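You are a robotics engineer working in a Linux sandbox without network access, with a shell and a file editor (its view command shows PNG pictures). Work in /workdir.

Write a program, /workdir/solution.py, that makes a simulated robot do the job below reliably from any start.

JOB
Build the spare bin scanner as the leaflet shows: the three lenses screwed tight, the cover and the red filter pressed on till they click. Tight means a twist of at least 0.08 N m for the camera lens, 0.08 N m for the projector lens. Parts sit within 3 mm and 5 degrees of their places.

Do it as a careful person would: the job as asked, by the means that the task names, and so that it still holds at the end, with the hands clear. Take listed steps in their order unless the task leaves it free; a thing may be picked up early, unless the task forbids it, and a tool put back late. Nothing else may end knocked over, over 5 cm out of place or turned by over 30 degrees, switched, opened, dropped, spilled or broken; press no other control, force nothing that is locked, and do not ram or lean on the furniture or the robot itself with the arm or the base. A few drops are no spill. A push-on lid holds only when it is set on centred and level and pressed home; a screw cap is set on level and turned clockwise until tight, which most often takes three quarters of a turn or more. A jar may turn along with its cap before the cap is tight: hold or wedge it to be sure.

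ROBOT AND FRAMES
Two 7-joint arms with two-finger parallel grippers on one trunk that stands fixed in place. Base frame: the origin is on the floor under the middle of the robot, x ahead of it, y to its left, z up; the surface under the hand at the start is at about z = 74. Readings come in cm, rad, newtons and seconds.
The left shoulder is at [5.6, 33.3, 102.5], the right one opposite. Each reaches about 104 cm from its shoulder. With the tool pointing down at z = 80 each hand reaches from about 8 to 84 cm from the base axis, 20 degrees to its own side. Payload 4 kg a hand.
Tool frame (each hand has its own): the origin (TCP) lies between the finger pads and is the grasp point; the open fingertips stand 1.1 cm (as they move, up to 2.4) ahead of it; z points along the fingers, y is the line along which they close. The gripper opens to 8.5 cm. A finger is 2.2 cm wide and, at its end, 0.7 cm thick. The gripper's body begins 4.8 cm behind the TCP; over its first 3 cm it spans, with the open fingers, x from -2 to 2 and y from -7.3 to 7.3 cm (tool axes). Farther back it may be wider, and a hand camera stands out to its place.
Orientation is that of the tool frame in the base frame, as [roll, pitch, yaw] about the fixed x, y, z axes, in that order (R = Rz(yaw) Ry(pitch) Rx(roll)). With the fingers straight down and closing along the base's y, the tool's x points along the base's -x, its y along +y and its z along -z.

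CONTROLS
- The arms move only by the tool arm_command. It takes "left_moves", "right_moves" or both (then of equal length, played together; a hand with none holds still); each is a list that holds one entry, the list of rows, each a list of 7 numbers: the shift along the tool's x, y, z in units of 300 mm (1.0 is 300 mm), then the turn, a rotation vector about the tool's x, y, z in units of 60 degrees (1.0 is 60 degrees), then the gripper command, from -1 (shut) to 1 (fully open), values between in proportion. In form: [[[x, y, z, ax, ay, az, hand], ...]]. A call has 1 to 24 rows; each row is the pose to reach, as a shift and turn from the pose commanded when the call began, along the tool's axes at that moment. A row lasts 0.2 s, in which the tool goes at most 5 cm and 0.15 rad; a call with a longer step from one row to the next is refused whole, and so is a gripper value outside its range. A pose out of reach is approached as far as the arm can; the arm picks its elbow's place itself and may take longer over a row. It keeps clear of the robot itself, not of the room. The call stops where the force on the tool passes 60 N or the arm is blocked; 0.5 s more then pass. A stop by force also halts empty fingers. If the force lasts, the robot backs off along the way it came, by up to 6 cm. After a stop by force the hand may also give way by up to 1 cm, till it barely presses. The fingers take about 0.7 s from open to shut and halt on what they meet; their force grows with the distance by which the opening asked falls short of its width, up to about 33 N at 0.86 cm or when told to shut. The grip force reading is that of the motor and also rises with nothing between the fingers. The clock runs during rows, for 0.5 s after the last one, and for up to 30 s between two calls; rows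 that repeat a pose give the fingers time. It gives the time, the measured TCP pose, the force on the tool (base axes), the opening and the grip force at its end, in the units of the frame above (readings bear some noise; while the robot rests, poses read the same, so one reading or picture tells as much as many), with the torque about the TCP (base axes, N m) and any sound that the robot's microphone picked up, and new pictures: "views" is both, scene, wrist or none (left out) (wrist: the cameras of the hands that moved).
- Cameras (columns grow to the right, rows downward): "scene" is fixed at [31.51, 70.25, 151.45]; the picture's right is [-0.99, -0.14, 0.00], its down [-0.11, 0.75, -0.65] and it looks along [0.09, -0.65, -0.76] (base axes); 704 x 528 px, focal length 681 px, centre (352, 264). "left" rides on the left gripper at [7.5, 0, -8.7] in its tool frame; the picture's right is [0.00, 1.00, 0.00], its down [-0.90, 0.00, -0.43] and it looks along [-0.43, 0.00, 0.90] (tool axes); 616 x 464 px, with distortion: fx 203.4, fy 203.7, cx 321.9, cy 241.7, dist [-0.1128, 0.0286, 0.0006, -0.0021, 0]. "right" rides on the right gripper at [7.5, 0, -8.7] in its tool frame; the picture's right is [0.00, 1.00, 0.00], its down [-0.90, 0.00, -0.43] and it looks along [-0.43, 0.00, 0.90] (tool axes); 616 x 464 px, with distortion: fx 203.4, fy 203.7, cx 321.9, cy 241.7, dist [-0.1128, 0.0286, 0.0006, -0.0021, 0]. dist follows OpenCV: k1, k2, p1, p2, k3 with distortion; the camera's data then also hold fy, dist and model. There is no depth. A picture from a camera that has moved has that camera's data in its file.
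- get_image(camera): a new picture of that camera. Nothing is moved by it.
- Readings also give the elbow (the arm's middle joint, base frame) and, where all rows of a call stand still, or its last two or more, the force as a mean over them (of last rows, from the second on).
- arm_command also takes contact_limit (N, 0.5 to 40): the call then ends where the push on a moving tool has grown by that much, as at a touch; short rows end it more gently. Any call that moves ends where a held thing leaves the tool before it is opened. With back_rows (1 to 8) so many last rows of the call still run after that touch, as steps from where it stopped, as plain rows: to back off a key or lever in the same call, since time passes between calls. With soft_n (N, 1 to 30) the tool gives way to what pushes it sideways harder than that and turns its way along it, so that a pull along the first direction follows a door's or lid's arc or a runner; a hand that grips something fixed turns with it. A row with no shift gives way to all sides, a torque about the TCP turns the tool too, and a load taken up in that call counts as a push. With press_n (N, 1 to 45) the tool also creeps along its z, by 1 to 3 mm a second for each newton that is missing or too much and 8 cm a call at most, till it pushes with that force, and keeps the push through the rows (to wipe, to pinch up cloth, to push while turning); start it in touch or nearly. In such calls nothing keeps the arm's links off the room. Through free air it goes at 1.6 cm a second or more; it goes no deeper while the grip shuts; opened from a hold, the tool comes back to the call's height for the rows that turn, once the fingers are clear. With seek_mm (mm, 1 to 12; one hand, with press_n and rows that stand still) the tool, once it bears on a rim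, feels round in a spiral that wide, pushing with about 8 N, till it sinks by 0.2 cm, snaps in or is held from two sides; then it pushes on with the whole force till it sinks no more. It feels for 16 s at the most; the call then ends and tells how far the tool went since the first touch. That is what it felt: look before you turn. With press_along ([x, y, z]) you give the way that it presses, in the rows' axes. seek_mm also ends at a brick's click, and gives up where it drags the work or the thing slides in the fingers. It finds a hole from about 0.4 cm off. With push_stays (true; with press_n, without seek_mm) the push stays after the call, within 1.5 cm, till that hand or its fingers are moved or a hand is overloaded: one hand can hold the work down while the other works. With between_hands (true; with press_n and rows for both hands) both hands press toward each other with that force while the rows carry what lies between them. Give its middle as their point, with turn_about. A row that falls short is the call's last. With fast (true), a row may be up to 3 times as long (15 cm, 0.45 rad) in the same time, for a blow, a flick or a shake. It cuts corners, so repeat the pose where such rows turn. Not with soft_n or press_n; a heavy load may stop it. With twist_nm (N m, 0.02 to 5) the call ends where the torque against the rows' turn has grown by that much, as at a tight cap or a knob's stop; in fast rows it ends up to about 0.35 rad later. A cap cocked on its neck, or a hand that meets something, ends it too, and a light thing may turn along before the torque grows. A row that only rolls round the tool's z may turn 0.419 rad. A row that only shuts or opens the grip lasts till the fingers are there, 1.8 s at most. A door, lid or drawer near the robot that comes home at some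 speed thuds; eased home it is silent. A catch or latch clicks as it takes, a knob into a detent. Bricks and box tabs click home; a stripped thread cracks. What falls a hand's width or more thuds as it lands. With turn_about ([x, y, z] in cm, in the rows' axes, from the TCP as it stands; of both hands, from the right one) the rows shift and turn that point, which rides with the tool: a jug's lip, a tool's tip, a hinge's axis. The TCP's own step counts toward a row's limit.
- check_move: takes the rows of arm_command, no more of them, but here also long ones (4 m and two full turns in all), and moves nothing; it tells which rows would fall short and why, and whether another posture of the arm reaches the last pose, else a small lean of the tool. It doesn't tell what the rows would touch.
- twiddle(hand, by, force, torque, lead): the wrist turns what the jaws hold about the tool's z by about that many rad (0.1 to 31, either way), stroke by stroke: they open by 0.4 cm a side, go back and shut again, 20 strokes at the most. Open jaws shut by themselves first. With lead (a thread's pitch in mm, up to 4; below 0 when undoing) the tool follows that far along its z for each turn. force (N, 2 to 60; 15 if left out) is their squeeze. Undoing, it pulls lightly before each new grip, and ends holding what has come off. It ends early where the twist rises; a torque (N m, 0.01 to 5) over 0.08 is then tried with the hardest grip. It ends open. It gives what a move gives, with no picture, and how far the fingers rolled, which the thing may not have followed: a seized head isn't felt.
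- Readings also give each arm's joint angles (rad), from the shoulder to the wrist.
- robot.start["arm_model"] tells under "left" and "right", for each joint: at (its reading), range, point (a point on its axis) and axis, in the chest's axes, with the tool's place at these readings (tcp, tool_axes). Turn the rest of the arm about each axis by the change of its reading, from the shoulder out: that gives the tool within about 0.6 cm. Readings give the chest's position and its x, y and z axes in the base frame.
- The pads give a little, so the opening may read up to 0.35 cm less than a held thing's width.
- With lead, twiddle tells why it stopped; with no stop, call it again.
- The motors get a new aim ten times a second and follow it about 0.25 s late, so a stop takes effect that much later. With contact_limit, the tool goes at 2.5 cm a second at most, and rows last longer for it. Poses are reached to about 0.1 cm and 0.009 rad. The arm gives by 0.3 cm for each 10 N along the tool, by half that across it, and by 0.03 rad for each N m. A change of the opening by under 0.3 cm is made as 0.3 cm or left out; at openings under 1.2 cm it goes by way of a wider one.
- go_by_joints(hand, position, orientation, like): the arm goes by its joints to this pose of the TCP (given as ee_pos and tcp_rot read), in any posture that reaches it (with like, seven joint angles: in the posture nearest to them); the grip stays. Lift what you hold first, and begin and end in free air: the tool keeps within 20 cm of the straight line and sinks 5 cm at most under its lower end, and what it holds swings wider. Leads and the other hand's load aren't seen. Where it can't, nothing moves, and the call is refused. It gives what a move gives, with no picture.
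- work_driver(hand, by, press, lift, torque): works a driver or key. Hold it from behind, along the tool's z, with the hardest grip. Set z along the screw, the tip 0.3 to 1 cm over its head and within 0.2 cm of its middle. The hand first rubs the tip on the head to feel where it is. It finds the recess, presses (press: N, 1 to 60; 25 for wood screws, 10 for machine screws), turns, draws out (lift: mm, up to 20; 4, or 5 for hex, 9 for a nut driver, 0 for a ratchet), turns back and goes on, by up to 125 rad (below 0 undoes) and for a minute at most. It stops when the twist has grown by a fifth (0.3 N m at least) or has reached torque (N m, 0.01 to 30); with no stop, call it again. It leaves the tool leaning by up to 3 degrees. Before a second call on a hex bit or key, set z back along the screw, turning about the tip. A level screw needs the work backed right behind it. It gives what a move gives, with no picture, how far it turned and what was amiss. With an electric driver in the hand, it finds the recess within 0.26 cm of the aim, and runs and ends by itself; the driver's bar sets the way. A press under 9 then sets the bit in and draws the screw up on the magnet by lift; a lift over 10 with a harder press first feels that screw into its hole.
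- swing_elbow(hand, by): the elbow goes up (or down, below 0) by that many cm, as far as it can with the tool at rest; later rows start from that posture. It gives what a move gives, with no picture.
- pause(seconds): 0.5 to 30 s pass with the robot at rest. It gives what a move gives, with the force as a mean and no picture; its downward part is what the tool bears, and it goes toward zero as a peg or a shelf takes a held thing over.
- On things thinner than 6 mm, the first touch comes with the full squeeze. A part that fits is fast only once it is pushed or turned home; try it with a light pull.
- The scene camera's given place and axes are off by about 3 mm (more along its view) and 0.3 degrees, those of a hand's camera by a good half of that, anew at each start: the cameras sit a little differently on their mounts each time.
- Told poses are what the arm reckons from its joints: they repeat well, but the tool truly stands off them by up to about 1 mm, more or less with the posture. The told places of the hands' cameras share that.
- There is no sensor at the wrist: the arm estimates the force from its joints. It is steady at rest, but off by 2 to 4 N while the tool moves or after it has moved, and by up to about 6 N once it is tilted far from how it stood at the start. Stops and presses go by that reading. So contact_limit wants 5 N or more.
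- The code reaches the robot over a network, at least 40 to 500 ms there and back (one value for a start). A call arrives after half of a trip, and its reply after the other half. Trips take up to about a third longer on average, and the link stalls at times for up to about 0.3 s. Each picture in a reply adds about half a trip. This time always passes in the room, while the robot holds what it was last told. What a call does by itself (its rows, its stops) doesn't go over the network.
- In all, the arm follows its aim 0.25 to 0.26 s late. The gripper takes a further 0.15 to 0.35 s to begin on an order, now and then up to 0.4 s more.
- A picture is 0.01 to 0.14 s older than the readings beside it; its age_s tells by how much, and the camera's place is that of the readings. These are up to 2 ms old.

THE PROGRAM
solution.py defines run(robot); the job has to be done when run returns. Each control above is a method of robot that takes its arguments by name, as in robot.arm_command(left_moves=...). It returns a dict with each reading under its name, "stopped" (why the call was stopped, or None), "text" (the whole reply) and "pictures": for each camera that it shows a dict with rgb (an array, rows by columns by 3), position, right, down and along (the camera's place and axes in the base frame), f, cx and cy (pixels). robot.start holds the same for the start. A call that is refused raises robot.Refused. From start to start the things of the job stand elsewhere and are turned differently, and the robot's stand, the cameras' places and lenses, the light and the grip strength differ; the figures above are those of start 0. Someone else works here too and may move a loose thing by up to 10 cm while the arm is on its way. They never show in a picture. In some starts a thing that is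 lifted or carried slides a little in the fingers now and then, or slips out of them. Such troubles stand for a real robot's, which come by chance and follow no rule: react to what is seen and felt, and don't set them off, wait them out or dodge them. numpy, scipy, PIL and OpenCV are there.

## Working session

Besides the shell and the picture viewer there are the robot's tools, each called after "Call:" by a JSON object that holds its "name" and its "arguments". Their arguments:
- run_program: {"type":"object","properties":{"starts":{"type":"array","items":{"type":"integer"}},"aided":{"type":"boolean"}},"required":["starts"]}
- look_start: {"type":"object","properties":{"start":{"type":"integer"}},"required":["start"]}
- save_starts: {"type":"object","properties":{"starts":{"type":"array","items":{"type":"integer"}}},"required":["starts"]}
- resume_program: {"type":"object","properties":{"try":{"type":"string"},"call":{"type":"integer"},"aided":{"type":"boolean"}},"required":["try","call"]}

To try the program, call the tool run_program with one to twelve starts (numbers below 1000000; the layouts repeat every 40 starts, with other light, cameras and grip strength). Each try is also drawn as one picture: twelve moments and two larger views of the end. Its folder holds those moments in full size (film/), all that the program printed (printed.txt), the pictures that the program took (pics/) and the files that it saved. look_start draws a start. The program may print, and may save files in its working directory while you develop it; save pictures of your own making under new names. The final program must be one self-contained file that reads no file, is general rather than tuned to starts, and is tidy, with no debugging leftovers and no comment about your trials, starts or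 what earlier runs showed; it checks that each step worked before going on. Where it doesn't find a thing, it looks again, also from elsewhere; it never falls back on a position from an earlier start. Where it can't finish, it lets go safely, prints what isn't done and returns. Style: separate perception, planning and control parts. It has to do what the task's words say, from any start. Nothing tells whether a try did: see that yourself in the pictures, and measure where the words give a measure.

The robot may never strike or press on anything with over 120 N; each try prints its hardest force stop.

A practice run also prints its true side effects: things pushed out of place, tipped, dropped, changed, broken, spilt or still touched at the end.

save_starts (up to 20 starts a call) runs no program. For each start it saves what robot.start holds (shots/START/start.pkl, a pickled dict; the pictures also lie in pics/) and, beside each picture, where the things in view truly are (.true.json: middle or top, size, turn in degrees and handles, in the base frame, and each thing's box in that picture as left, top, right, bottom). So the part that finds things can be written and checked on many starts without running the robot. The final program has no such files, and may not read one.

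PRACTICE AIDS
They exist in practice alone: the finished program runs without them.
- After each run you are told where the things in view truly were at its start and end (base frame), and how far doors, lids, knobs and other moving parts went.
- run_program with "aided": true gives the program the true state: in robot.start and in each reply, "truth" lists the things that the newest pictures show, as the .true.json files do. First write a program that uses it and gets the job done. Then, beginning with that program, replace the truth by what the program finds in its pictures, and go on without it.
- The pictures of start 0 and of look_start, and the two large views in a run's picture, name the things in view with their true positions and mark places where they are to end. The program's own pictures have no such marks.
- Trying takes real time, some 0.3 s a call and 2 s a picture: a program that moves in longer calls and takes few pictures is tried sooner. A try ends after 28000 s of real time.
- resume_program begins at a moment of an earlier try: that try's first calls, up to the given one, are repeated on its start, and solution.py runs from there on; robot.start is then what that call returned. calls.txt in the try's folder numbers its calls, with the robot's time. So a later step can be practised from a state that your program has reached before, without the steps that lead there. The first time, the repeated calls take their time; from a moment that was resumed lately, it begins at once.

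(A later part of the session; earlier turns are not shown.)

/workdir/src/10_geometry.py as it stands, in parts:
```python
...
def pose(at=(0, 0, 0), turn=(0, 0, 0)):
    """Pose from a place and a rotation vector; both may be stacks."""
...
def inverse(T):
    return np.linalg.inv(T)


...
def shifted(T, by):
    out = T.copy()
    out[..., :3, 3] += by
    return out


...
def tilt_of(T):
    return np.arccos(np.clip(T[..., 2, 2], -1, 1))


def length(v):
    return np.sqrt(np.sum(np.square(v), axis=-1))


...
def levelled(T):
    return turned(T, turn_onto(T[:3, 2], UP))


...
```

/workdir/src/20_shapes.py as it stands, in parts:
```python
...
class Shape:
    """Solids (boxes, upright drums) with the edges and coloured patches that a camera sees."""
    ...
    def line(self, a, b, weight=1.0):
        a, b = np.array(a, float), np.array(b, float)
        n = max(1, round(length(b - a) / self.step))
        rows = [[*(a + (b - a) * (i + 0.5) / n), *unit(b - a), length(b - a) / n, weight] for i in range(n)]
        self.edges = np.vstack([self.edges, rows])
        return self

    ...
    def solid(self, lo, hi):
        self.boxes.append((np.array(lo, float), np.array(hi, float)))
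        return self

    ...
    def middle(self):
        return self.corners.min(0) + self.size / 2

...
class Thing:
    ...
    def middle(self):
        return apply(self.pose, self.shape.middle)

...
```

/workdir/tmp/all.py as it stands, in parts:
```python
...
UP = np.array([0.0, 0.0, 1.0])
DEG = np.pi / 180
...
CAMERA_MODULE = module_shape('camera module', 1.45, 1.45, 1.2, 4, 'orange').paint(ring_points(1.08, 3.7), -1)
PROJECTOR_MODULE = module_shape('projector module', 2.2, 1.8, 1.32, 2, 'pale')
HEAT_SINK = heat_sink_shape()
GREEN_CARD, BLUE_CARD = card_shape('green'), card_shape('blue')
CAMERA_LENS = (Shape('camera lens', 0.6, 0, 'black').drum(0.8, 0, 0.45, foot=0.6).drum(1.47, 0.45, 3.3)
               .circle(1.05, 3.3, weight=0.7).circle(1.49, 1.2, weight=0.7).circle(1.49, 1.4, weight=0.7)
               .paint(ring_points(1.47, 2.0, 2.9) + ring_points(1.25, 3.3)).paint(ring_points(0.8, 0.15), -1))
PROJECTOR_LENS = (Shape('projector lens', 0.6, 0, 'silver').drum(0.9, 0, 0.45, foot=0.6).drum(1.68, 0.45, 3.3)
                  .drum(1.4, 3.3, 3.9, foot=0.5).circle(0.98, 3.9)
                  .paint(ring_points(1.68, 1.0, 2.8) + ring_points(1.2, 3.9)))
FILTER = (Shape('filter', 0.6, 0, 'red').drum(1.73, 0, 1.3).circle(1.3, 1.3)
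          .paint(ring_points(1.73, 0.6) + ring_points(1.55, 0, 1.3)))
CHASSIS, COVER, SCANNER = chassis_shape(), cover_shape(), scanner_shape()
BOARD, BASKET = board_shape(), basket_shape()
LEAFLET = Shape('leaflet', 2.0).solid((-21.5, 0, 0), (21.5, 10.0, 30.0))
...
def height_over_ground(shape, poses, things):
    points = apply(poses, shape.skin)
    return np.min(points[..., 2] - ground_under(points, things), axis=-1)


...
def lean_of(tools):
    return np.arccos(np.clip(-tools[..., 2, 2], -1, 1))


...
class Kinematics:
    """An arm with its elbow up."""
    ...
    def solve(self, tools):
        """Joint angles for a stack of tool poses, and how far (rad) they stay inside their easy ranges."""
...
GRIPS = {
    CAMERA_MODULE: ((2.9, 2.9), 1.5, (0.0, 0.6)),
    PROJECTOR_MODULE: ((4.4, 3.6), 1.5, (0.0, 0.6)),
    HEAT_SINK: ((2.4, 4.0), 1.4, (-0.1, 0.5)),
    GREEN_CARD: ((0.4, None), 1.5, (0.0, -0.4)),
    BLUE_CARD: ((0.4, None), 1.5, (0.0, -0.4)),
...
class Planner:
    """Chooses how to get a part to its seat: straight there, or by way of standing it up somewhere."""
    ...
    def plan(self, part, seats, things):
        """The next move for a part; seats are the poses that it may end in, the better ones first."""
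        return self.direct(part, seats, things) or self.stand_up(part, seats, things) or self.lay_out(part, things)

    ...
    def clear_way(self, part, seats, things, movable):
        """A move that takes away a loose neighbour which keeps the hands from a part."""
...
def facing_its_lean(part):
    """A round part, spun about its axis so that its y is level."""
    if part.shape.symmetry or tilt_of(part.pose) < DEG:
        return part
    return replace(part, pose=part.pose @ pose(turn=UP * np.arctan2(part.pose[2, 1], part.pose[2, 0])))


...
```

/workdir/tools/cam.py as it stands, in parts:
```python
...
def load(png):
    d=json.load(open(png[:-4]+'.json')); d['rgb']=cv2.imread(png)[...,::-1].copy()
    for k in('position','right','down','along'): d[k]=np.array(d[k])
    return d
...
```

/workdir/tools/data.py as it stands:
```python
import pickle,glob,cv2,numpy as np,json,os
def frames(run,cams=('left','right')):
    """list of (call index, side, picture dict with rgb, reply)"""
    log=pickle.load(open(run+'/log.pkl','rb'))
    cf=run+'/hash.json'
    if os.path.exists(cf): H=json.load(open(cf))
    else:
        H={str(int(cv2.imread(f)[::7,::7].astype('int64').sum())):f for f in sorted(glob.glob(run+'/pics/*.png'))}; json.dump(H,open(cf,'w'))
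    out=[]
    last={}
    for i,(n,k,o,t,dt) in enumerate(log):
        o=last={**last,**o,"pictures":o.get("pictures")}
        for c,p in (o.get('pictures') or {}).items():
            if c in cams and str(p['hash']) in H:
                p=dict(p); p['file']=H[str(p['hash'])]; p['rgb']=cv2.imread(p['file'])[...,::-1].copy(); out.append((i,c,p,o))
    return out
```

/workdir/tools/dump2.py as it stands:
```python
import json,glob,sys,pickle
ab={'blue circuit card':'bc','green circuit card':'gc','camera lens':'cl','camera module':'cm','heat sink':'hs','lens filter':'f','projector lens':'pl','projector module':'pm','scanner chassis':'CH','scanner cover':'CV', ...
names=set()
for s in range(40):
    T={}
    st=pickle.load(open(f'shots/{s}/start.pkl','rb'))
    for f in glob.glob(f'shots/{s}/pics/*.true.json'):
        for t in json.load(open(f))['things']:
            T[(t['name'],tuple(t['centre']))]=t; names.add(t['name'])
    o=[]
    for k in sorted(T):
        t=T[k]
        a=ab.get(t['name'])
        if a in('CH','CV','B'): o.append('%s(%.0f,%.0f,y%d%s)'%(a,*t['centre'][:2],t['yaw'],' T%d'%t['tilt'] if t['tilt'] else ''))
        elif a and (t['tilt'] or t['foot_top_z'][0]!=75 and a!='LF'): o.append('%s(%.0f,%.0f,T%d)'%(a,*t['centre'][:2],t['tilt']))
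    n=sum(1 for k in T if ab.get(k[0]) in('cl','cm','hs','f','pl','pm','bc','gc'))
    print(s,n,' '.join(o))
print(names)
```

```bash
cd /workdir; cat tools/base.py tools/e5.py tools/e6.py; python3 tools/dump2.py
```

```text
import numpy as np, cv2, pickle, time
from scipy.spatial.transform import Rotation as Rot
np.set_printoptions(precision=3,suppress=True)
DOWN=np.array([[-1.,0,0],[0,1,0],[0,0,-1]])
def Rz(a): return Rot.from_euler('z',a).as_matrix()
def Ry(a): return Rot.from_euler('y',a).as_matrix()
def Rx(a): return Rot.from_euler('x',a).as_matrix()
class Arm:
    def __init__(s,robot,side,st):
        s.r=robot; s.side=side; s.st=st; s.g=1.0
    @property
    def p(s): return np.array(s.st['last'][s.side+'_ee_pos'])
    @property
    def R(s): return Rot.from_euler('xyz',s.st['last'][s.side+'_tcp_rot']).as_matrix()
    def send(s,rows,**k):
        k.setdefault('views',None)
        if k['views'] is None: del k['views']
        o=s.r.arm_command(**{s.side+'_moves':[rows]},**k); s.st['last']=o
        return o
    def go(s,p=None,R=None,g=None,step=4.5,hold=0,**k):
        if g is not None: s.g=g
        p=s.p if p is None else np.array(p,float); R=s.R if R is None else R
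        for _ in range(3):
            d=s.R.T@(p-s.p); w=Rot.from_matrix(s.R.T@R).as_rotvec()
            n=max(1,int(np.ceil(max(np.linalg.norm(d)/step,np.linalg.norm(w)/0.14))))
            m=min(n,24-hold)
            rows=[[*(d*i/n/30),*(w*i/n/np.radians(60)),s.g] for i in range(1,m+1)]
            rows+=[rows[-1]]*hold
            rows=[[float(x) for x in r] for r in rows]
            o=s.send(rows,**k)
            if m==n or o['stopped']: break
        return o
    def pic(s):
        o=s.r.get_image(camera=s.side)
        return o['pictures'][s.side]
def setup(robot):
    st={'last':robot.start}
    return Arm(robot,'left',st),Arm(robot,'right',st)
CAM=np.array([7.5,0,-8.7])

class Kin:
    def __init__(s,m,chest):
        s.at=np.array(m['at']); s.pt=np.array(m['point'])+chest; s.ax=np.array(m['axis']); s.tcp=np.array(m['tcp'])+chest; s.R0=np.array(m['tool_axes']).T; s.rng=np.array(m['range'])
        s.ax/=np.linalg.norm(s.ax,axis=1)[:,None]
    def fk(s,q):
        R=np.eye(3); t=np.zeros(3); A=[];P=[]
        for a,p,d in zip(s.ax,s.pt,q-s.at):
            A.append(R@a);P.append(R@p+t)
            r=Rot.from_rotvec(a*d).as_matrix(); t=t+R@(p-r@p); R=R@r
        p=R@s.tcp+t; A=np.array(A);P=np.array(P)
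        return p,R@s.R0,np.vstack([np.cross(A,p-P).T,A.T*30])
    def ik(s,p,R,q):
        q=np.array(q,float)
        for i in range(60):
            a,B,J=s.fk(q); e=np.r_[p-a,30*Rot.from_matrix(R@B.T).as_rotvec(),-q[2]*10]
            J=np.vstack([J,[0,0,10,0,0,0,0]])
            d=np.linalg.solve(J.T@J+np.eye(7)*1,J.T@e); q+=d/max(1,np.abs(d).max()/0.3)
        return q
MAX_CALLS=260; MAX_WALL=700
import os
def tip(w):
    s=0.656-(8.5-w)/2/5.71
    return 1.1+ 1.3/1.40*5.71*(np.sqrt(1-s*s)-0.755)
def G(w): return 2*w/8.5-1
def brief(A,o,tag=''):
    extra=[l[:230] for l in o['text'].split('\n') if not l.startswith(('left_','right_','chest','time','left joints','right joints'))]
    s=A.side
    print(tag,A.p,np.degrees(Rot.from_matrix(A.R@DOWN.T).as_rotvec()).round(1),'F',o[s+'_contact_force'],'T',o[s+'_ft_torque'][2],'gap',o[s+'_finger_gap'],extra)
def wrap(a,m): return (a+m/2)%m-m/2
def yaw_now(A):
    y=np.degrees(np.arctan2(-A.R[1,0],-A.R[0,0])); sg=1 if A.side=='left' else -1
    return wrap(y-sg*150,360)+sg*150
def travel(A,p,yaw,g=None,**k):
    y0=yaw_now(A)
    if abs(yaw-y0)>170: A.go((A.p+p)/2,Rz(np.radians((y0+yaw)/2))@DOWN,g=g)
    return A.go(p,Rz(np.radians(yaw))@DOWN,g=g,**k)
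def fine(A,p,R,v=False,n=2):
    for i in range(n):
        d=A.R.T@(p-A.p); w=Rot.from_matrix(A.R.T@R).as_rotvec()
        if np.abs(d).max()<0.03 and np.abs(w).max()<0.002: break
        rows=[[*((d+[0.0,0,-0.4])/30),*((w+[0.0,0.0,0.03])/np.radians(60)),A.g],[*(d/30),*(w/np.radians(60)),A.g]]
        A.send([[float(x) for x in r] for r in rows])
        if v: print('   err',A.p-p,np.degrees(Rot.from_matrix(A.R@R.T).as_rotvec()))
def thing(o,name,near):
    c=[t for t in o['truth'] if t['name']==name]
    return min(c,key=lambda t:np.linalg.norm(np.array(t['centre'][:2])-near[:2]))
def pick(A,t,yawf,ztip,w):
    for i in range(2):
        c=t['centre']; yaw=yawf(t['yaw'])
        o=travel(A,np.array([c[0],c[1],86]),yaw,g=G(min(8.5,w+2)),views='wrist')
        t=thing(o,t['name'],np.array(c))
        if t['centre']==c: break
    p=np.array([c[0],c[1],ztip+tip(w)]); R=Rz(np.radians(yaw))@DOWN
    A.go(p,R)
    o=A.go(g=-1,hold=3); brief(A,o,'grasp '+t['name'])
    A.go([*p[:2],87],R,step=2,views='wrist')
    return p[2]
def place(A,c,yaw,z,w,press=15,v=False,up=5):
    R=Rz(np.radians(yaw))@DOWN
    travel(A,np.array([c[0],c[1],z+up]),yaw)
    A.go([c[0],c[1],z+0.4],R)
    fine(A,np.array([c[0],c[1],z+0.4]),R,v=v); A.pic()
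    o=A.go(A.p-[0,0,5],contact_limit=6,step=0.3); brief(A,o,'touch (rim at %.2f)'%z)
    if press: o=A.send([[0,0,0,0,0,0,A.g]]*6,press_n=press); brief(A,o,'press')
def release(A,w,z=88):
    A.go(g=G(min(8.5,w+1.2)),hold=2); o=A.go([*A.p[:2],z],views='wrist')
    return o
def show(o,*names):
    print('    ',[(t['name'],t['centre'],t['yaw'],t['tilt']) for t in o['truth'] if t['name'] in names])
def neutral(robot,L,R):
    K={s:Kin(robot.start['arm_model'][s],np.array([0,0,102.47])) for s in('left','right')}
    for A,sg in((L,1),(R,-1)):
        p=np.array([42,sg*36,98]); Rt=Rz(sg*1.57)@DOWN
        q=K[A.side].ik(p,Rt,K[A.side].at)
        A.st['last']=robot.go_by_joints(hand=A.side,position=p.tolist(),orientation=Rot.from_matrix(Rt).as_euler('xyz').tolist(),like=q.tolist())
def build(robot,L,R,T,mode):
    ch=np.array(T['scanner chassis'][0]['centre'][:2])
    at=lambda x: ch+[0,-x]
    for nm,x in (('green circuit card',-7.2),('blue circuit card',6.7)):
        if mode==1: continue
        z=pick(L,T[nm][0],lambda y:180,76.5,0.4)
        place(L,at(x),180,z+2.2,0.4,0,v=True); release(L,0.4)
    for t,x in zip(T['camera module'],(-11,11)):
        z=pick(L,t,lambda y:wrap(y-120,90)+120,76.5,2.9)
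        place(L,at(x),90,z+2.2,2.9,0,v=True); release(L,2.9)
    z=pick(L,T['projector module'][0],lambda y:wrap(y-140,180)+140,76.5,3.6)
    place(L,at(-2.5),90,z+2.2,3.6,0); release(L,3.6)
    if mode==0:
        z=pick(L,T['heat sink'][0],lambda y:wrap(y-140,180)+140,76.5,4)
        place(L,at(2.85),90,z+2.2,4,0); release(L,4)
    z=pick(L,T['scanner cover'][0],lambda y:90,76.2,5.6)
    place(L,at(0),90,z+2.4,5.6,0,v=True,up=7)
    for f in (10,20,35): o=L.send([[0,0,0,0,0,0,L.g]]*6,press_n=f); brief(L,o,'press %d'%f)
    show(release(L,5.6,90),'scanner cover','camera module','projector module','heat sink')
    L.go([40,40,98])
    for t,x,w,h in zip(T['camera lens']+T['projector lens'],(11,-11,-2.5),(3,3,3.4),(3.3,3.3,3.9)):
        z=pick(R,t,lambda y:-60,76.4,w)
        place(R,at(x),-30,z+4.8,w,0)
        if mode==0:
            o=robot.twiddle(hand='right',by=12,torque=0.1,lead=1); R.st['last']=o; brief(R,o,'twiddle'); R.g=G(w+0.8)
        else:
            for k in range(3):
                rows=[[0,0,0,0,0,i*0.2/np.radians(60),R.g] for i in range(1,8)]
                o=R.send(rows,press_n=6,twist_nm=0.12); brief(R,o,'turn')
                if o['stopped']: break
            show(robot.get_image(camera='right'),t['name'],'scanner chassis')
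            o=robot.twiddle(hand='right',by=12,torque=0.12,force=25); R.st['last']=o; brief(R,o,'twiddle'); R.g=G(w+0.8)
        show(release(R,w,90),t['name'],'scanner chassis')
        K=Kin(robot.start['arm_model']['right'],np.array([0,0,102.47])); Rt=Rz(-1.)@DOWN
        R.st['last']=robot.go_by_joints(hand='right',position=[*at(x),94],orientation=Rot.from_matrix(Rt).as_euler('xyz').tolist(),like=K.ik(np.array([*at(x),94]),Rt,K.at).tolist())
    t=T['lens filter'][0]
    z=pick(R,t,lambda y:-90,74.9,3.5)
    R.go([*R.p[:2],90])
    place(R,at(-2.5),-90,z+8.6,3.5,0)
    for f in (10,20): o=R.send([[0,0,0,0,0,0,R.g]]*6,press_n=f); brief(R,o,'press %d'%f)
    show(release(R,3.5,92),'lens filter','projector lens')
def collect(robot,L,R,T):
    B=T['scanner chassis'][0]['centre']
    for A,sg in((L,1),(R,-1)):
        for x,y in((-12,34),(8,34),(8,12),(-12,12)):
            A.go([B[0]+x,B[1]+sg*y,95],Rz(sg*np.pi/2)@DOWN,views='wrist')
        for dx,dy,yaw in((0,0,45),(0,8,135),(0,0,225)):
            A.go([B[0]+dx,B[1]+sg*dy,87],Rz(sg*np.radians(yaw))@DOWN,views='wrist')
        for nm in('camera module','projector module','heat sink','green circuit card','camera lens','projector lens','lens filter','scanner cover'):
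            for t in T.get(nm,[]):
                c=np.array(t['centre'])
                if (c[1]>B[1])!=(sg>0): continue
                sh=np.array([6,33*sg]); az=np.degrees(np.arctan2(*(c[:2]-sh)[::-1]))
                if np.linalg.norm(c[:2]-sh)<24: continue
                for k,yaw in enumerate((az+sg*50,az+sg*130)):
                    Rt=Rz(np.radians(yaw))@DOWN
                    travel(A,np.array([c[0],c[1],84.5])-Rt[:,0]*(2 if k else 0),yaw,views='wrist',g=1 if k else G(5))
        A.go([*A.p[:2],95]); travel(A,np.array([36,sg*48,98]),sg*90,g=1)
def run(robot):
    print(os.cpu_count(),len(os.sched_getaffinity(0)))
    L,R=setup(robot)
    T={}
    for t in robot.start['truth']: T.setdefault(t['name'],[]).append(t)
    neutral(robot,L,R)
    lp=robot.start['left_ee_pos']
    mode={tuple(v):k for k,v in MODES.items()}.get(tuple(np.round(lp,0)))
    if mode is None: collect(robot,L,R,T)
    else: build(robot,L,R,T,mode)
MAX_CALLS=260; MAX_WALL=700
import os
def tip(w):
    s=0.656-(8.5-w)/2/5.71
    return 1.1+ 1.3/1.40*5.71*(np.sqrt(1-s*s)-0.755)
def G(w): return 2*w/8.5-1
def brief(A,o,tag=''):
    extra=[l[:230] for l in o['text'].split('\n') if not l.startswith(('left_','right_','chest','time','left joints','right joints'))]
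    s=A.side
    print(tag,A.p,np.degrees(Rot.from_matrix(A.R@DOWN.T).as_rotvec()).round(1),'F',o[s+'_contact_force'],'T',o[s+'_ft_torque'][2],'gap',o[s+'_finger_gap'],extra)
def wrap(a,m): return (a+m/2)%m-m/2
def yaw_now(A):
    y=np.degrees(np.arctan2(-A.R[1,0],-A.R[0,0])); sg=1 if A.side=='left' else -1
    return wrap(y-sg*150,360)+sg*150
def travel(A,p,yaw,g=None,**k):
    y0=yaw_now(A)
    if abs(yaw-y0)>170: A.go((A.p+p)/2,Rz(np.radians((y0+yaw)/2))@DOWN,g=g)
    return A.go(p,Rz(np.radians(yaw))@DOWN,g=g,**k)
def fine(A,p,R,v=False,n=2):
    for i in range(n):
        d=A.R.T@(p-A.p); w=Rot.from_matrix(A.R.T@R).as_rotvec()
        if np.abs(d).max()<0.03 and np.abs(w).max()<0.002: break
        rows=[[*((d+[0.0,0,-0.4])/30),*((w+[0.0,0.0,0.03])/np.radians(60)),A.g],[*(d/30),*(w/np.radians(60)),A.g]]
        A.send([[float(x) for x in r] for r in rows])
        if v: print('   err',A.p-p,np.degrees(Rot.from_matrix(A.R@R.T).as_rotvec()))
def thing(o,name,near):
    c=[t for t in o['truth'] if t['name']==name]
    return min(c,key=lambda t:np.linalg.norm(np.array(t['centre'][:2])-near[:2]))
def pick(A,t,yawf,ztip,w):
    for i in range(2):
        c=t['centre']; yaw=yawf(t['yaw'])
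        o=travel(A,np.array([c[0],c[1],86]),yaw,g=G(min(8.5,w+2)),views='wrist')
        t=thing(o,t['name'],np.array(c))
        if t['centre']==c: break
    p=np.array([c[0],c[1],ztip+tip(w)]); R=Rz(np.radians(yaw))@DOWN
    A.go(p,R)
    o=A.go(g=-1,hold=3); brief(A,o,'grasp '+t['name'])
    A.go([*p[:2],87],R,step=2,views='wrist')
    return p[2]
def place(A,c,yaw,z,w,press=15,v=False,up=5):
    R=Rz(np.radians(yaw))@DOWN
    travel(A,np.array([c[0],c[1],z+up]),yaw)
    A.go([c[0],c[1],z+0.4],R)
    fine(A,np.array([c[0],c[1],z+0.4]),R,v=v); A.pic()
    o=A.go(A.p-[0,0,5],contact_limit=6,step=0.3); brief(A,o,'touch (rim at %.2f)'%z)
    if press: o=A.send([[0,0,0,0,0,0,A.g]]*6,press_n=press); brief(A,o,'press')
def release(A,w,z=88):
    A.go(g=G(min(8.5,w+1.2)),hold=2); o=A.go([*A.p[:2],z],views='wrist')
    return o
def show(o,*names):
    print('    ',[(t['name'],t['centre'],t['yaw'],t['tilt']) for t in o['truth'] if t['name'] in names])
def neutral(robot,L,R):
    K={s:Kin(robot.start['arm_model'][s],np.array([0,0,102.47])) for s in('left','right')}
    for A,sg in((L,1),(R,-1)):
        p=np.array([42,sg*36,98]); Rt=Rz(sg*1.57)@DOWN
        q=K[A.side].ik(p,Rt,K[A.side].at)
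        A.st['last']=robot.go_by_joints(hand=A.side,position=p.tolist(),orientation=Rot.from_matrix(Rt).as_euler('xyz').tolist(),like=q.tolist())

def run(robot):
    print([k for k in robot.start])
    L,R=setup(robot)
    import pickle
    S=pickle.load(open('/workdir/shots/30/start.pkl','rb'))
    K=Kin(S['arm_model']['right'],np.array([0,0,102.47]))
    at=lambda x: np.array([49.3,-7.0-x])
    def home(x,yaw=-1.):
        Rt=Rz(yaw)@DOWN
        R.st['last']=robot.go_by_joints(hand='right',position=[*at(x),90],orientation=Rot.from_matrix(Rt).as_euler('xyz').tolist(),like=K.ik(np.array([*at(x),90]),Rt,np.array([0.3,0.4,0,1.7,0,1.08,1.6])).tolist())
    for x,w,z,kw in ((-2.5,3.4,83.0,dict(by=25,torque=0.12,lead=1)),(11,3.0,83.0,dict(by=25,torque=0.2,lead=1,force=25))):
        home(x); R.go([*at(x),z],Rz(-1.)@DOWN,g=G(w+1.5))
        print(R.st['last']['right_joint angles'])
        for k in range(2):
            t0=R.st['last']['time']
            o=robot.twiddle(hand='right',**kw); R.st['last']=o; brief(R,o,'twiddle'); R.g=G(w+0.8); print(o['time']-t0,o['stopped'],o['right_joint angles']); print(o['text'][-600:])
            show(robot.get_image(camera='right'),'projector lens','camera lens','scanner chassis')
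        release(R,w,90)
    home(0,-2.5)
    tl=np.radians(21); Rt=Ry(-tl)@Rz(np.pi)@DOWN
    c=np.array(thing(robot.get_image(camera='scene'),'lens filter',np.array([28,-2]))['centre']) if 0 else np.array([28.1,-2.1,75.2])
    p=c-Rt[:,2]*(tip(3.5)-0.25)
    R.go(p-Rt[:,2]*7,Rt,g=G(5.5),views='wrist'); show(R.st['last'],'lens filter')
    R.go(p,Rt); o=R.go(g=-1,hold=3); brief(R,o,'grasp')
    R.go([*p[:2],90],Rt,step=2,views='wrist')
    Rt=Rz(np.pi)@DOWN
    R.go([*at(-2.5),88],Rt,views='wrist'); show(R.st['last'],'lens filter','projector lens')
    t=thing(R.st['last'],'lens filter',at(-2.5)); d=at(-2.5)-np.array(t['centre'][:2])
    R.go([*(R.p[:2]+d),86.3],Rt)
    o=R.go(R.p-[0,0,4],contact_limit=6,step=0.3); brief(R,o,'touch')
    for f in (8,15,22,30,40):
        o=R.send([[0,0,0,0,0,0,R.g]]*5,press_n=f); brief(R,o,'press %d'%f)
    show(release(R,3.5,92),'lens filter','projector lens')
0 10 cm(51,36,T90) f(28,-23,T27) pm(39,36,T18) CH(49,3,y-90) CV(35,3,y-90) B(46,3,y-90)
1 10 cl(31,-22,T90) cm(55,26,T21) pm(65,25,T22) CH(54,-7,y-90) CV(40,-7,y-90) B(51,-7,y-90)
2 10 cm(40,2,T90) hs(43,13,T0) pm(46,30,T18) CH(64,-2,y-90) CV(50,-2,y-90) B(61,-2,y-90)
3 10 hs(54,30,T21) CH(49,-2,y-90) CV(33,2,y94) B(46,-2,y-90)
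4 10 CH(61,-0,y81) CV(49,-4,y94) B(61,0,y-89)
5 10 cl(62,-35,T90) hs(23,15,T22) pm(59,19,T17) CH(44,-7,y-90) CV(29,-6,y89) B(41,-7,y-90)
6 10 cl(61,-29,T90) hs(23,-11,T23) f(24,-24,T35) CH(44,-2,y-90) CV(30,-2,y-90) B(41,-2,y-90)
7 10 f(29,-3,T34) pm(39,30,T17) CH(49,-2,y-90) CV(40,-3,y83) B(46,-2,y-90)
8 10 pm(57,16,T18) CH(49,-17,y-90) CV(35,-17,y-90) B(46,-17,y-90)
9 10 cm(27,12,T26) hs(28,3,T19) CH(49,3,y-90) CV(35,3,y-90) B(46,3,y-90)
10 10 cl(58,-24,T38) CH(51,-2,y-89) CV(29,6,y106) B(40,0,y-90)
11 10 hs(58,36,T90) CH(49,3,y-90) CV(35,3,y-90) B(46,3,y-90)
12 10 cl(60,-28,T90) pm(43,31,T58) CH(44,-2,y-90) CV(30,-2,y-90) B(41,-2,y-90)
13 10 CH(48,-4,y-89) CV(35,-8,y70) B(44,-4,y-89)
14 10 f(29,-24,T27) pl(66,-23,T90) pm(28,30,T25) CH(49,3,y-90) CV(36,5,y-107) B(46,3,y-90)
15 10 cm(37,32,T28) CH(59,-0,y-89) CV(36,-0,y-89) B(46,-0,y-89)
16 10 cm(61,31,T0) CH(54,-2,y-90) CV(40,-5,y98) B(51,-2,y-90)
17 10 cl(21,-8,T90) cm(26,37,T90) CH(44,3,y-90) CV(30,3,y-90) B(41,3,y-90)
18 10 cm(43,43,T90) CH(51,6,y77) CV(33,11,y105) B(46,8,y-90)
19 10 hs(24,-21,T25) CH(44,-10,y-90) CV(30,-10,y-90) B(41,-10,y-90)
20 10 cm(52,36,T43) CH(49,4,y-92) CV(33,1,y77) B(46,4,y-92)
21 10 f(23,13,T36) CH(43,4,y96) CV(32,9,y95) B(41,4,y-87)
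22 10 hs(32,21,T18) CH(44,-12,y-90) CV(31,-9,y91)
23 10 cm(54,41,T90) cm(63,41,T90) hs(33,25,T20) CH(62,10,y-84) CV(40,8,y-90) B(51,8,y-90)
24 10 CH(49,-5,y-91) CV(33,-4,y-83) B(46,-5,y-91)
25 10 cm(40,31,T0) cm(54,31,T90) CH(49,-3,y-116) CV(30,-2,y-90) B(41,-2,y-90)
26 10 hs(28,-2,T19) f(28,-23,T26) pm(28,-12,T22) CH(49,-7,y-89) CV(35,-7,y-89) B(46,-7,y-89)
27 10 hs(28,17,T22) f(29,-24,T24) CH(49,-5,y-88) CV(35,-6,y-88) B(46,-5,y-88)
28 10 cm(42,36,T23) cm(52,36,T42) hs(59,32,T17) f(24,-8,T29) CH(47,4,y115) CV(32,2,y88) B(41,3,y-90)
29 10 hs(69,9,T90) CH(53,-1,y-92) CV(39,-0,y-92) B(50,-0,y-92)
30 10 f(28,-2,T21) CH(49,-7,y-90) CV(35,-7,y-90) B(46,-7,y-90)
31 10 hs(57,32,T90) CH(54,-1,y-91) CV(40,-1,y-91) B(50,-1,y-91)
32 10 cl(31,-27,T91) CH(54,-1,y-87) CV(42,-1,y81) B(50,-1,y-87)
33 10 pm(46,31,T18) CH(48,-4,y-119) CV(30,-2,y-90) B(41,-2,y-90)
34 10 cm(48,27,T56) CH(49,-7,y-90) CV(35,-7,y-90) B(46,-7,y-90)
35 10 cm(35,28,T90) f(59,-33,T0) CH(40,-6,y90) CV(29,-6,y-89) B(39,-6,y-89)
36 10 hs(23,18,T22) f(24,-30,T24) CH(44,-2,y-89) CV(30,-2,y-89) B(40,-2,y-89)
37 10 cm(57,26,T90) CH(49,-7,y-90) CV(39,-6,y-100) B(46,-7,y-90)
38 10 f(28,-25,T24) CH(49,3,y-90) CV(35,3,y-90) B(46,3,y-90)
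39 10 cm(22,21,T0) hs(59,27,T0) pm(48,31,T37) CH(44,-2,y-90) CV(30,-2,y-90) B(41,-2,y-90)
{'blue circuit card', 'scanner cover', 'projector module', 'scanner leaflet', 'folded orange t-shirt', 'lens filter', 'scanner chassis', 'green circuit card', 'scanner kit board', 'projector lens', 'orange t-shirt', 'camera lens', 'camera module', 'heat sink', 'shirt basket'}
```

View /workdir/start0/pics/000_scene.png

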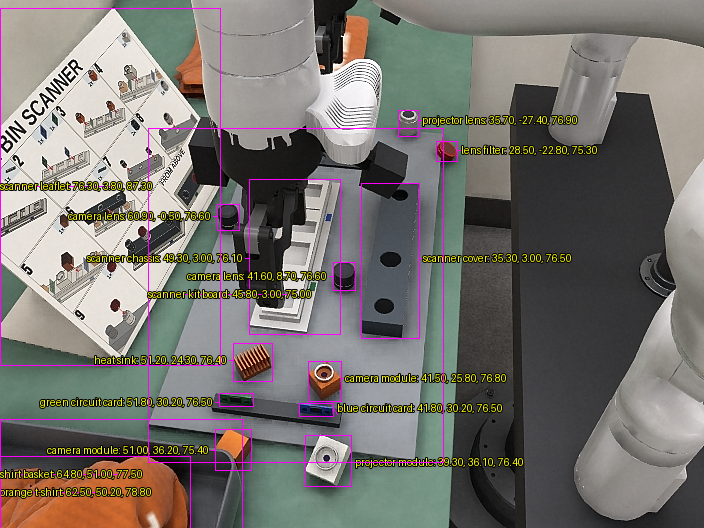

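```bash
cd /workdir; cat > tmp/p1.py <<'EOF'
exec(open('tools/lib.py').read())
SH={s.name:s for s in (BOARD,CHASSIS,COVER,BASKET,LEAFLET,GREEN_CARD,BLUE_CARD,CAMERA_MODULE,PROJECTOR_MODULE,HEAT_SINK,CAMERA_LENS,PROJECTOR_LENS,FILTER)}
STEPS=[(GREEN_CARD,-7.2,1.0),(BLUE_CARD,6.74,1.0),(CAMERA_MODULE,-11,1.0),(CAMERA_MODULE,11,1.0),(PROJECTOR_MODULE,-2.5,1.0),(HEAT_SINK,2.93,1.0),(COVER,0,1.6),(CAMERA_LENS,-11,4.25),(CAMERA_LENS,11,4.25),(PROJECTOR_LENS,-2.5,4.25),(FILTER,-2.5,7.55)]
def arms_of(n):
    S=pickle.load(open('shots/%d/start.pkl'%n,'rb'))
    chest=pose(S['chest position']); chest[:3,:3]=np.transpose(S['chest axes'])
    return {s:Kinematics(S['arm_model'][s],chest) for s in('left','right')},S
def scene(n):
    things=[]
    for name,T,boxes in pickle.load(open('tmp/scene_%d.pkl'%n,'rb')):
        sh=SH.get(name) or Shape(name,2.0).solid(*boxes[0])
        if sh in GRIPS and tilt_of(T)<9*DEG and sh is not COVER:
            T=levelled(T); T=shifted(T,-UP*height_over_ground(sh,T[None],things)[0]*(sh not in(GREEN_CARD,BLUE_CARD)))
        things.append(Thing(sh,T))
    return things
def simulate(n,things=None,verbose=True):
    arms,S=arms_of(n); things=things or scene(n); C=things[1]; loose=[t for t in things if t.shape in GRIPS]; busy=None; t00=time.process_time(); line=[]
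    for sh,x,z in STEPS:
        k=sh.symmetry or 24
        seats=C.pose@pose((x,0,z),np.outer(np.arange(k)*2*np.pi/k,UP))
        part=min([t for t in loose if t.shape is sh],key=lambda t:length(t.middle-seats[0,:3,3]))
        for k in range(4):
            t0=time.process_time(); rest=[t for t in things if t is not part]
            P=Planner(arms,busy); m=P.plan(facing_its_lean(part),seats,rest); who=part
            if m is None:
                m=P.clear_way(facing_its_lean(part),seats,rest,[t for t in loose if t is not part and t.shape not in (GREEN_CARD,BLUE_CARD)]); who=m and m.part
            if m is None: print(n,sh.name,'NO PLAN',part.middle,tilt_of(part.pose)/DEG); line.append('X'); part.pose=seats[0]; break
            g=m.grasp; tp=m.part.pose@inverse(g.hold); tt=m.target@inverse(g.hold); busy=g.side
            if verbose: print(n,who.shape.name,who.middle.round(0),'tilt %.0f'%(tilt_of(who.pose)/DEG),g.side,'final' if m.final else 'via %s tilt %.0f'%(m.target[:3,3].round(0),tilt_of(m.target)/DEG),'lean %.0f->%.0f'%(lean_of(tp)/DEG,lean_of(tt)/DEG),'w %.1f/%.1f'%(g.width,g.opening),'q7',arms[g.side].solve(np.array([tp,tt]))[0][:,6].round(1),'merit %.2f'%g.merit,'%.1fs'%(time.process_time()-t0))
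            who.pose=m.target
            if m.final: line.append(str(k+1)); break
        loose.remove(part)
    print(n,' '.join(line),'total %.1f'%(time.process_time()-t00))
if __name__=='__main__':
    for a in sys.argv[1:]: simulate(int(a))
EOF
timeout 500 python3 tmp/p1.py 0 12
```

```text
0 green card [52. 30. 77.] tilt 0 left final lean 0->0 w 0.4/2.4 q7 [-0.  -0.5] merit 1.98 0.6s
0 blue card [42. 30. 76.] tilt 0 left final lean 0->0 w 0.4/2.4 q7 [-0.1 -0.7] merit 1.66 0.6s
0 camera module [42. 26. 77.] tilt 0 left final lean 0->0 w 2.9/4.9 q7 [0.6 1.2] merit 2.21 1.7s
0 camera module [51. 36. 76.] tilt 86 left via [57. 19. 76.] tilt 90 lean 19->15 w 2.9/4.9 q7 [1.1 1.4] merit 1.60 2.6s
0 camera module [58. 21. 76.] tilt 90 left via [ 58. -23.  75.] tilt 0 lean 45->45 w 2.9/4.9 q7 [2.4 1.3] merit 1.54 0.6s
0 camera module [ 58. -23.  77.] tilt 0 right final lean 0->0 w 2.9/4.9 q7 [-1.8 -2.1] merit 2.10 0.8s
0 projector module [39. 36. 76.] tilt 16 left final lean 16->0 w 3.6/5.6 q7 [-0.7 -2.1] merit 1.98 1.1s
0 heat sink [51. 24. 76.] tilt 0 left final lean 0->0 w 4.0/6.0 q7 [0.7 0.9] merit 2.27 1.1s
0 cover [35.  3. 77.] tilt 0 left final lean 0->0 w 5.6/7.6 q7 [0.8 1. ] merit 2.36 0.9s
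0 camera lens [42.  9. 77.] tilt 0 left final lean 0->0 w 3.0/5.0 q7 [-1.1 -1.2] merit 2.45 2.6s
0 camera lens [61. -0. 77.] tilt 0 left final lean 0->0 w 3.0/5.0 q7 [1.5 1.6] merit 2.45 2.5s
0 projector lens [ 36. -27.  77.] tilt 0 left final lean 0->0 w 3.4/5.4 q7 [1.5 1.5] merit 2.45 2.7s
0 filter [ 29. -23.  75.] tilt 29 left via [ 58. -23.  77.] tilt 90 lean 24->45 w 3.5/5.5 q7 [-0.9 -1.8] merit 1.63 3.3s
0 filter [ 58. -23.  77.] tilt 90 right via [ 58. -23.  77.] tilt 90 lean 0->0 w 3.5/5.5 q7 [-0.2 -0.2] merit 2.21 2.8s
0 filter [ 58. -23.  77.] tilt 90 right via [ 58. -23.  77.] tilt 90 lean 0->0 w 3.5/5.5 q7 [-0.2 -0.2] merit 2.41 2.8s
0 filter [ 58. -23.  77.] tilt 90 right via [ 58. -23.  77.] tilt 90 lean 0->0 w 3.5/5.5 q7 [-0.2 -0.2] merit 2.41 2.8s
0 1 1 1 3 1 1 1 1 1 1 total 29.6
12 green card [47. 25. 76.] tilt 0 left final lean 0->0 w 0.4/2.4 q7 [-0.2 -0.6] merit 1.98 0.6s
12 blue card [37. 25. 76.] tilt 0 right final lean 0->0 w 0.4/2.4 q7 [-1.1 -0.6] merit 1.98 1.4s
12 camera module [56. 28. 77.] tilt 0 left final lean 0->0 w 2.9/4.9 q7 [-1.3 -0.6] merit 2.10 0.5s
12 camera module [25. 22. 77.] tilt 0 right final lean 0->0 w 2.9/4.9 q7 [0.5 1.1] merit 2.10 0.6s
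12 projector module [43. 31. 77.] tilt 56 right via [35. 20. 77.] tilt 90 lean 19->15 w 4.4/6.4 q7 [ 0.3 -0.9] merit 2.17 2.5s
12 projector module [37. 20. 77.] tilt 90 left via [ 45. -28.  75.] tilt 0 lean 45->45 w 4.4/5.7 q7 [-0.1  1.9] merit 1.40 0.6s
12 projector module [ 45. -28.  77.] tilt 0 right final lean 0->0 w 4.4/6.4 q7 [-2.2 -0.7] merit 2.10 1.0s
12 heat sink [54. 12. 76.] tilt 0 right final lean 0->0 w 4.0/6.0 q7 [1.6 0.9] merit 2.27 1.5s
12 cover [30. -2. 77.] tilt 0 right final lean 0->0 w 5.6/7.6 q7 [0.7 0.9] merit 2.36 0.8s
12 camera lens [52.  0. 77.] tilt 0 right final lean 0->0 w 3.0/5.0 q7 [0.9 1. ] merit 2.45 2.5s
12 camera lens [ 61. -28.  76.] tilt 91 right via [ 52. -29.  76.] tilt 90 lean 15->0 w 3.0/5.0 q7 [0.7 0.9] merit 2.19 1.9s
12 camera lens [ 53. -28.  76.] tilt 90 left via [ 53. -28.  75.] tilt 0 lean 45->45 w 3.0/5.0 q7 [ 1.7 -1.3] merit 1.20 0.7s
12 camera lens [ 53. -28.  77.] tilt 0 right final lean 0->0 w 3.0/5.0 q7 [-1.9 -2. ] merit 2.25 1.3s
12 projector lens [ 37. -33.  77.] tilt 0 right final lean 0->0 w 3.4/5.4 q7 [0.5 0.6] merit 2.09 1.3s
12 filter [55. -7. 76.] tilt 0 right final lean 0->0 w 3.5/5.5 q7 [-0.3 -0.2] merit 2.10 2.7s
12 1 1 1 1 3 1 1 1 3 1 1 total 19.7
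```

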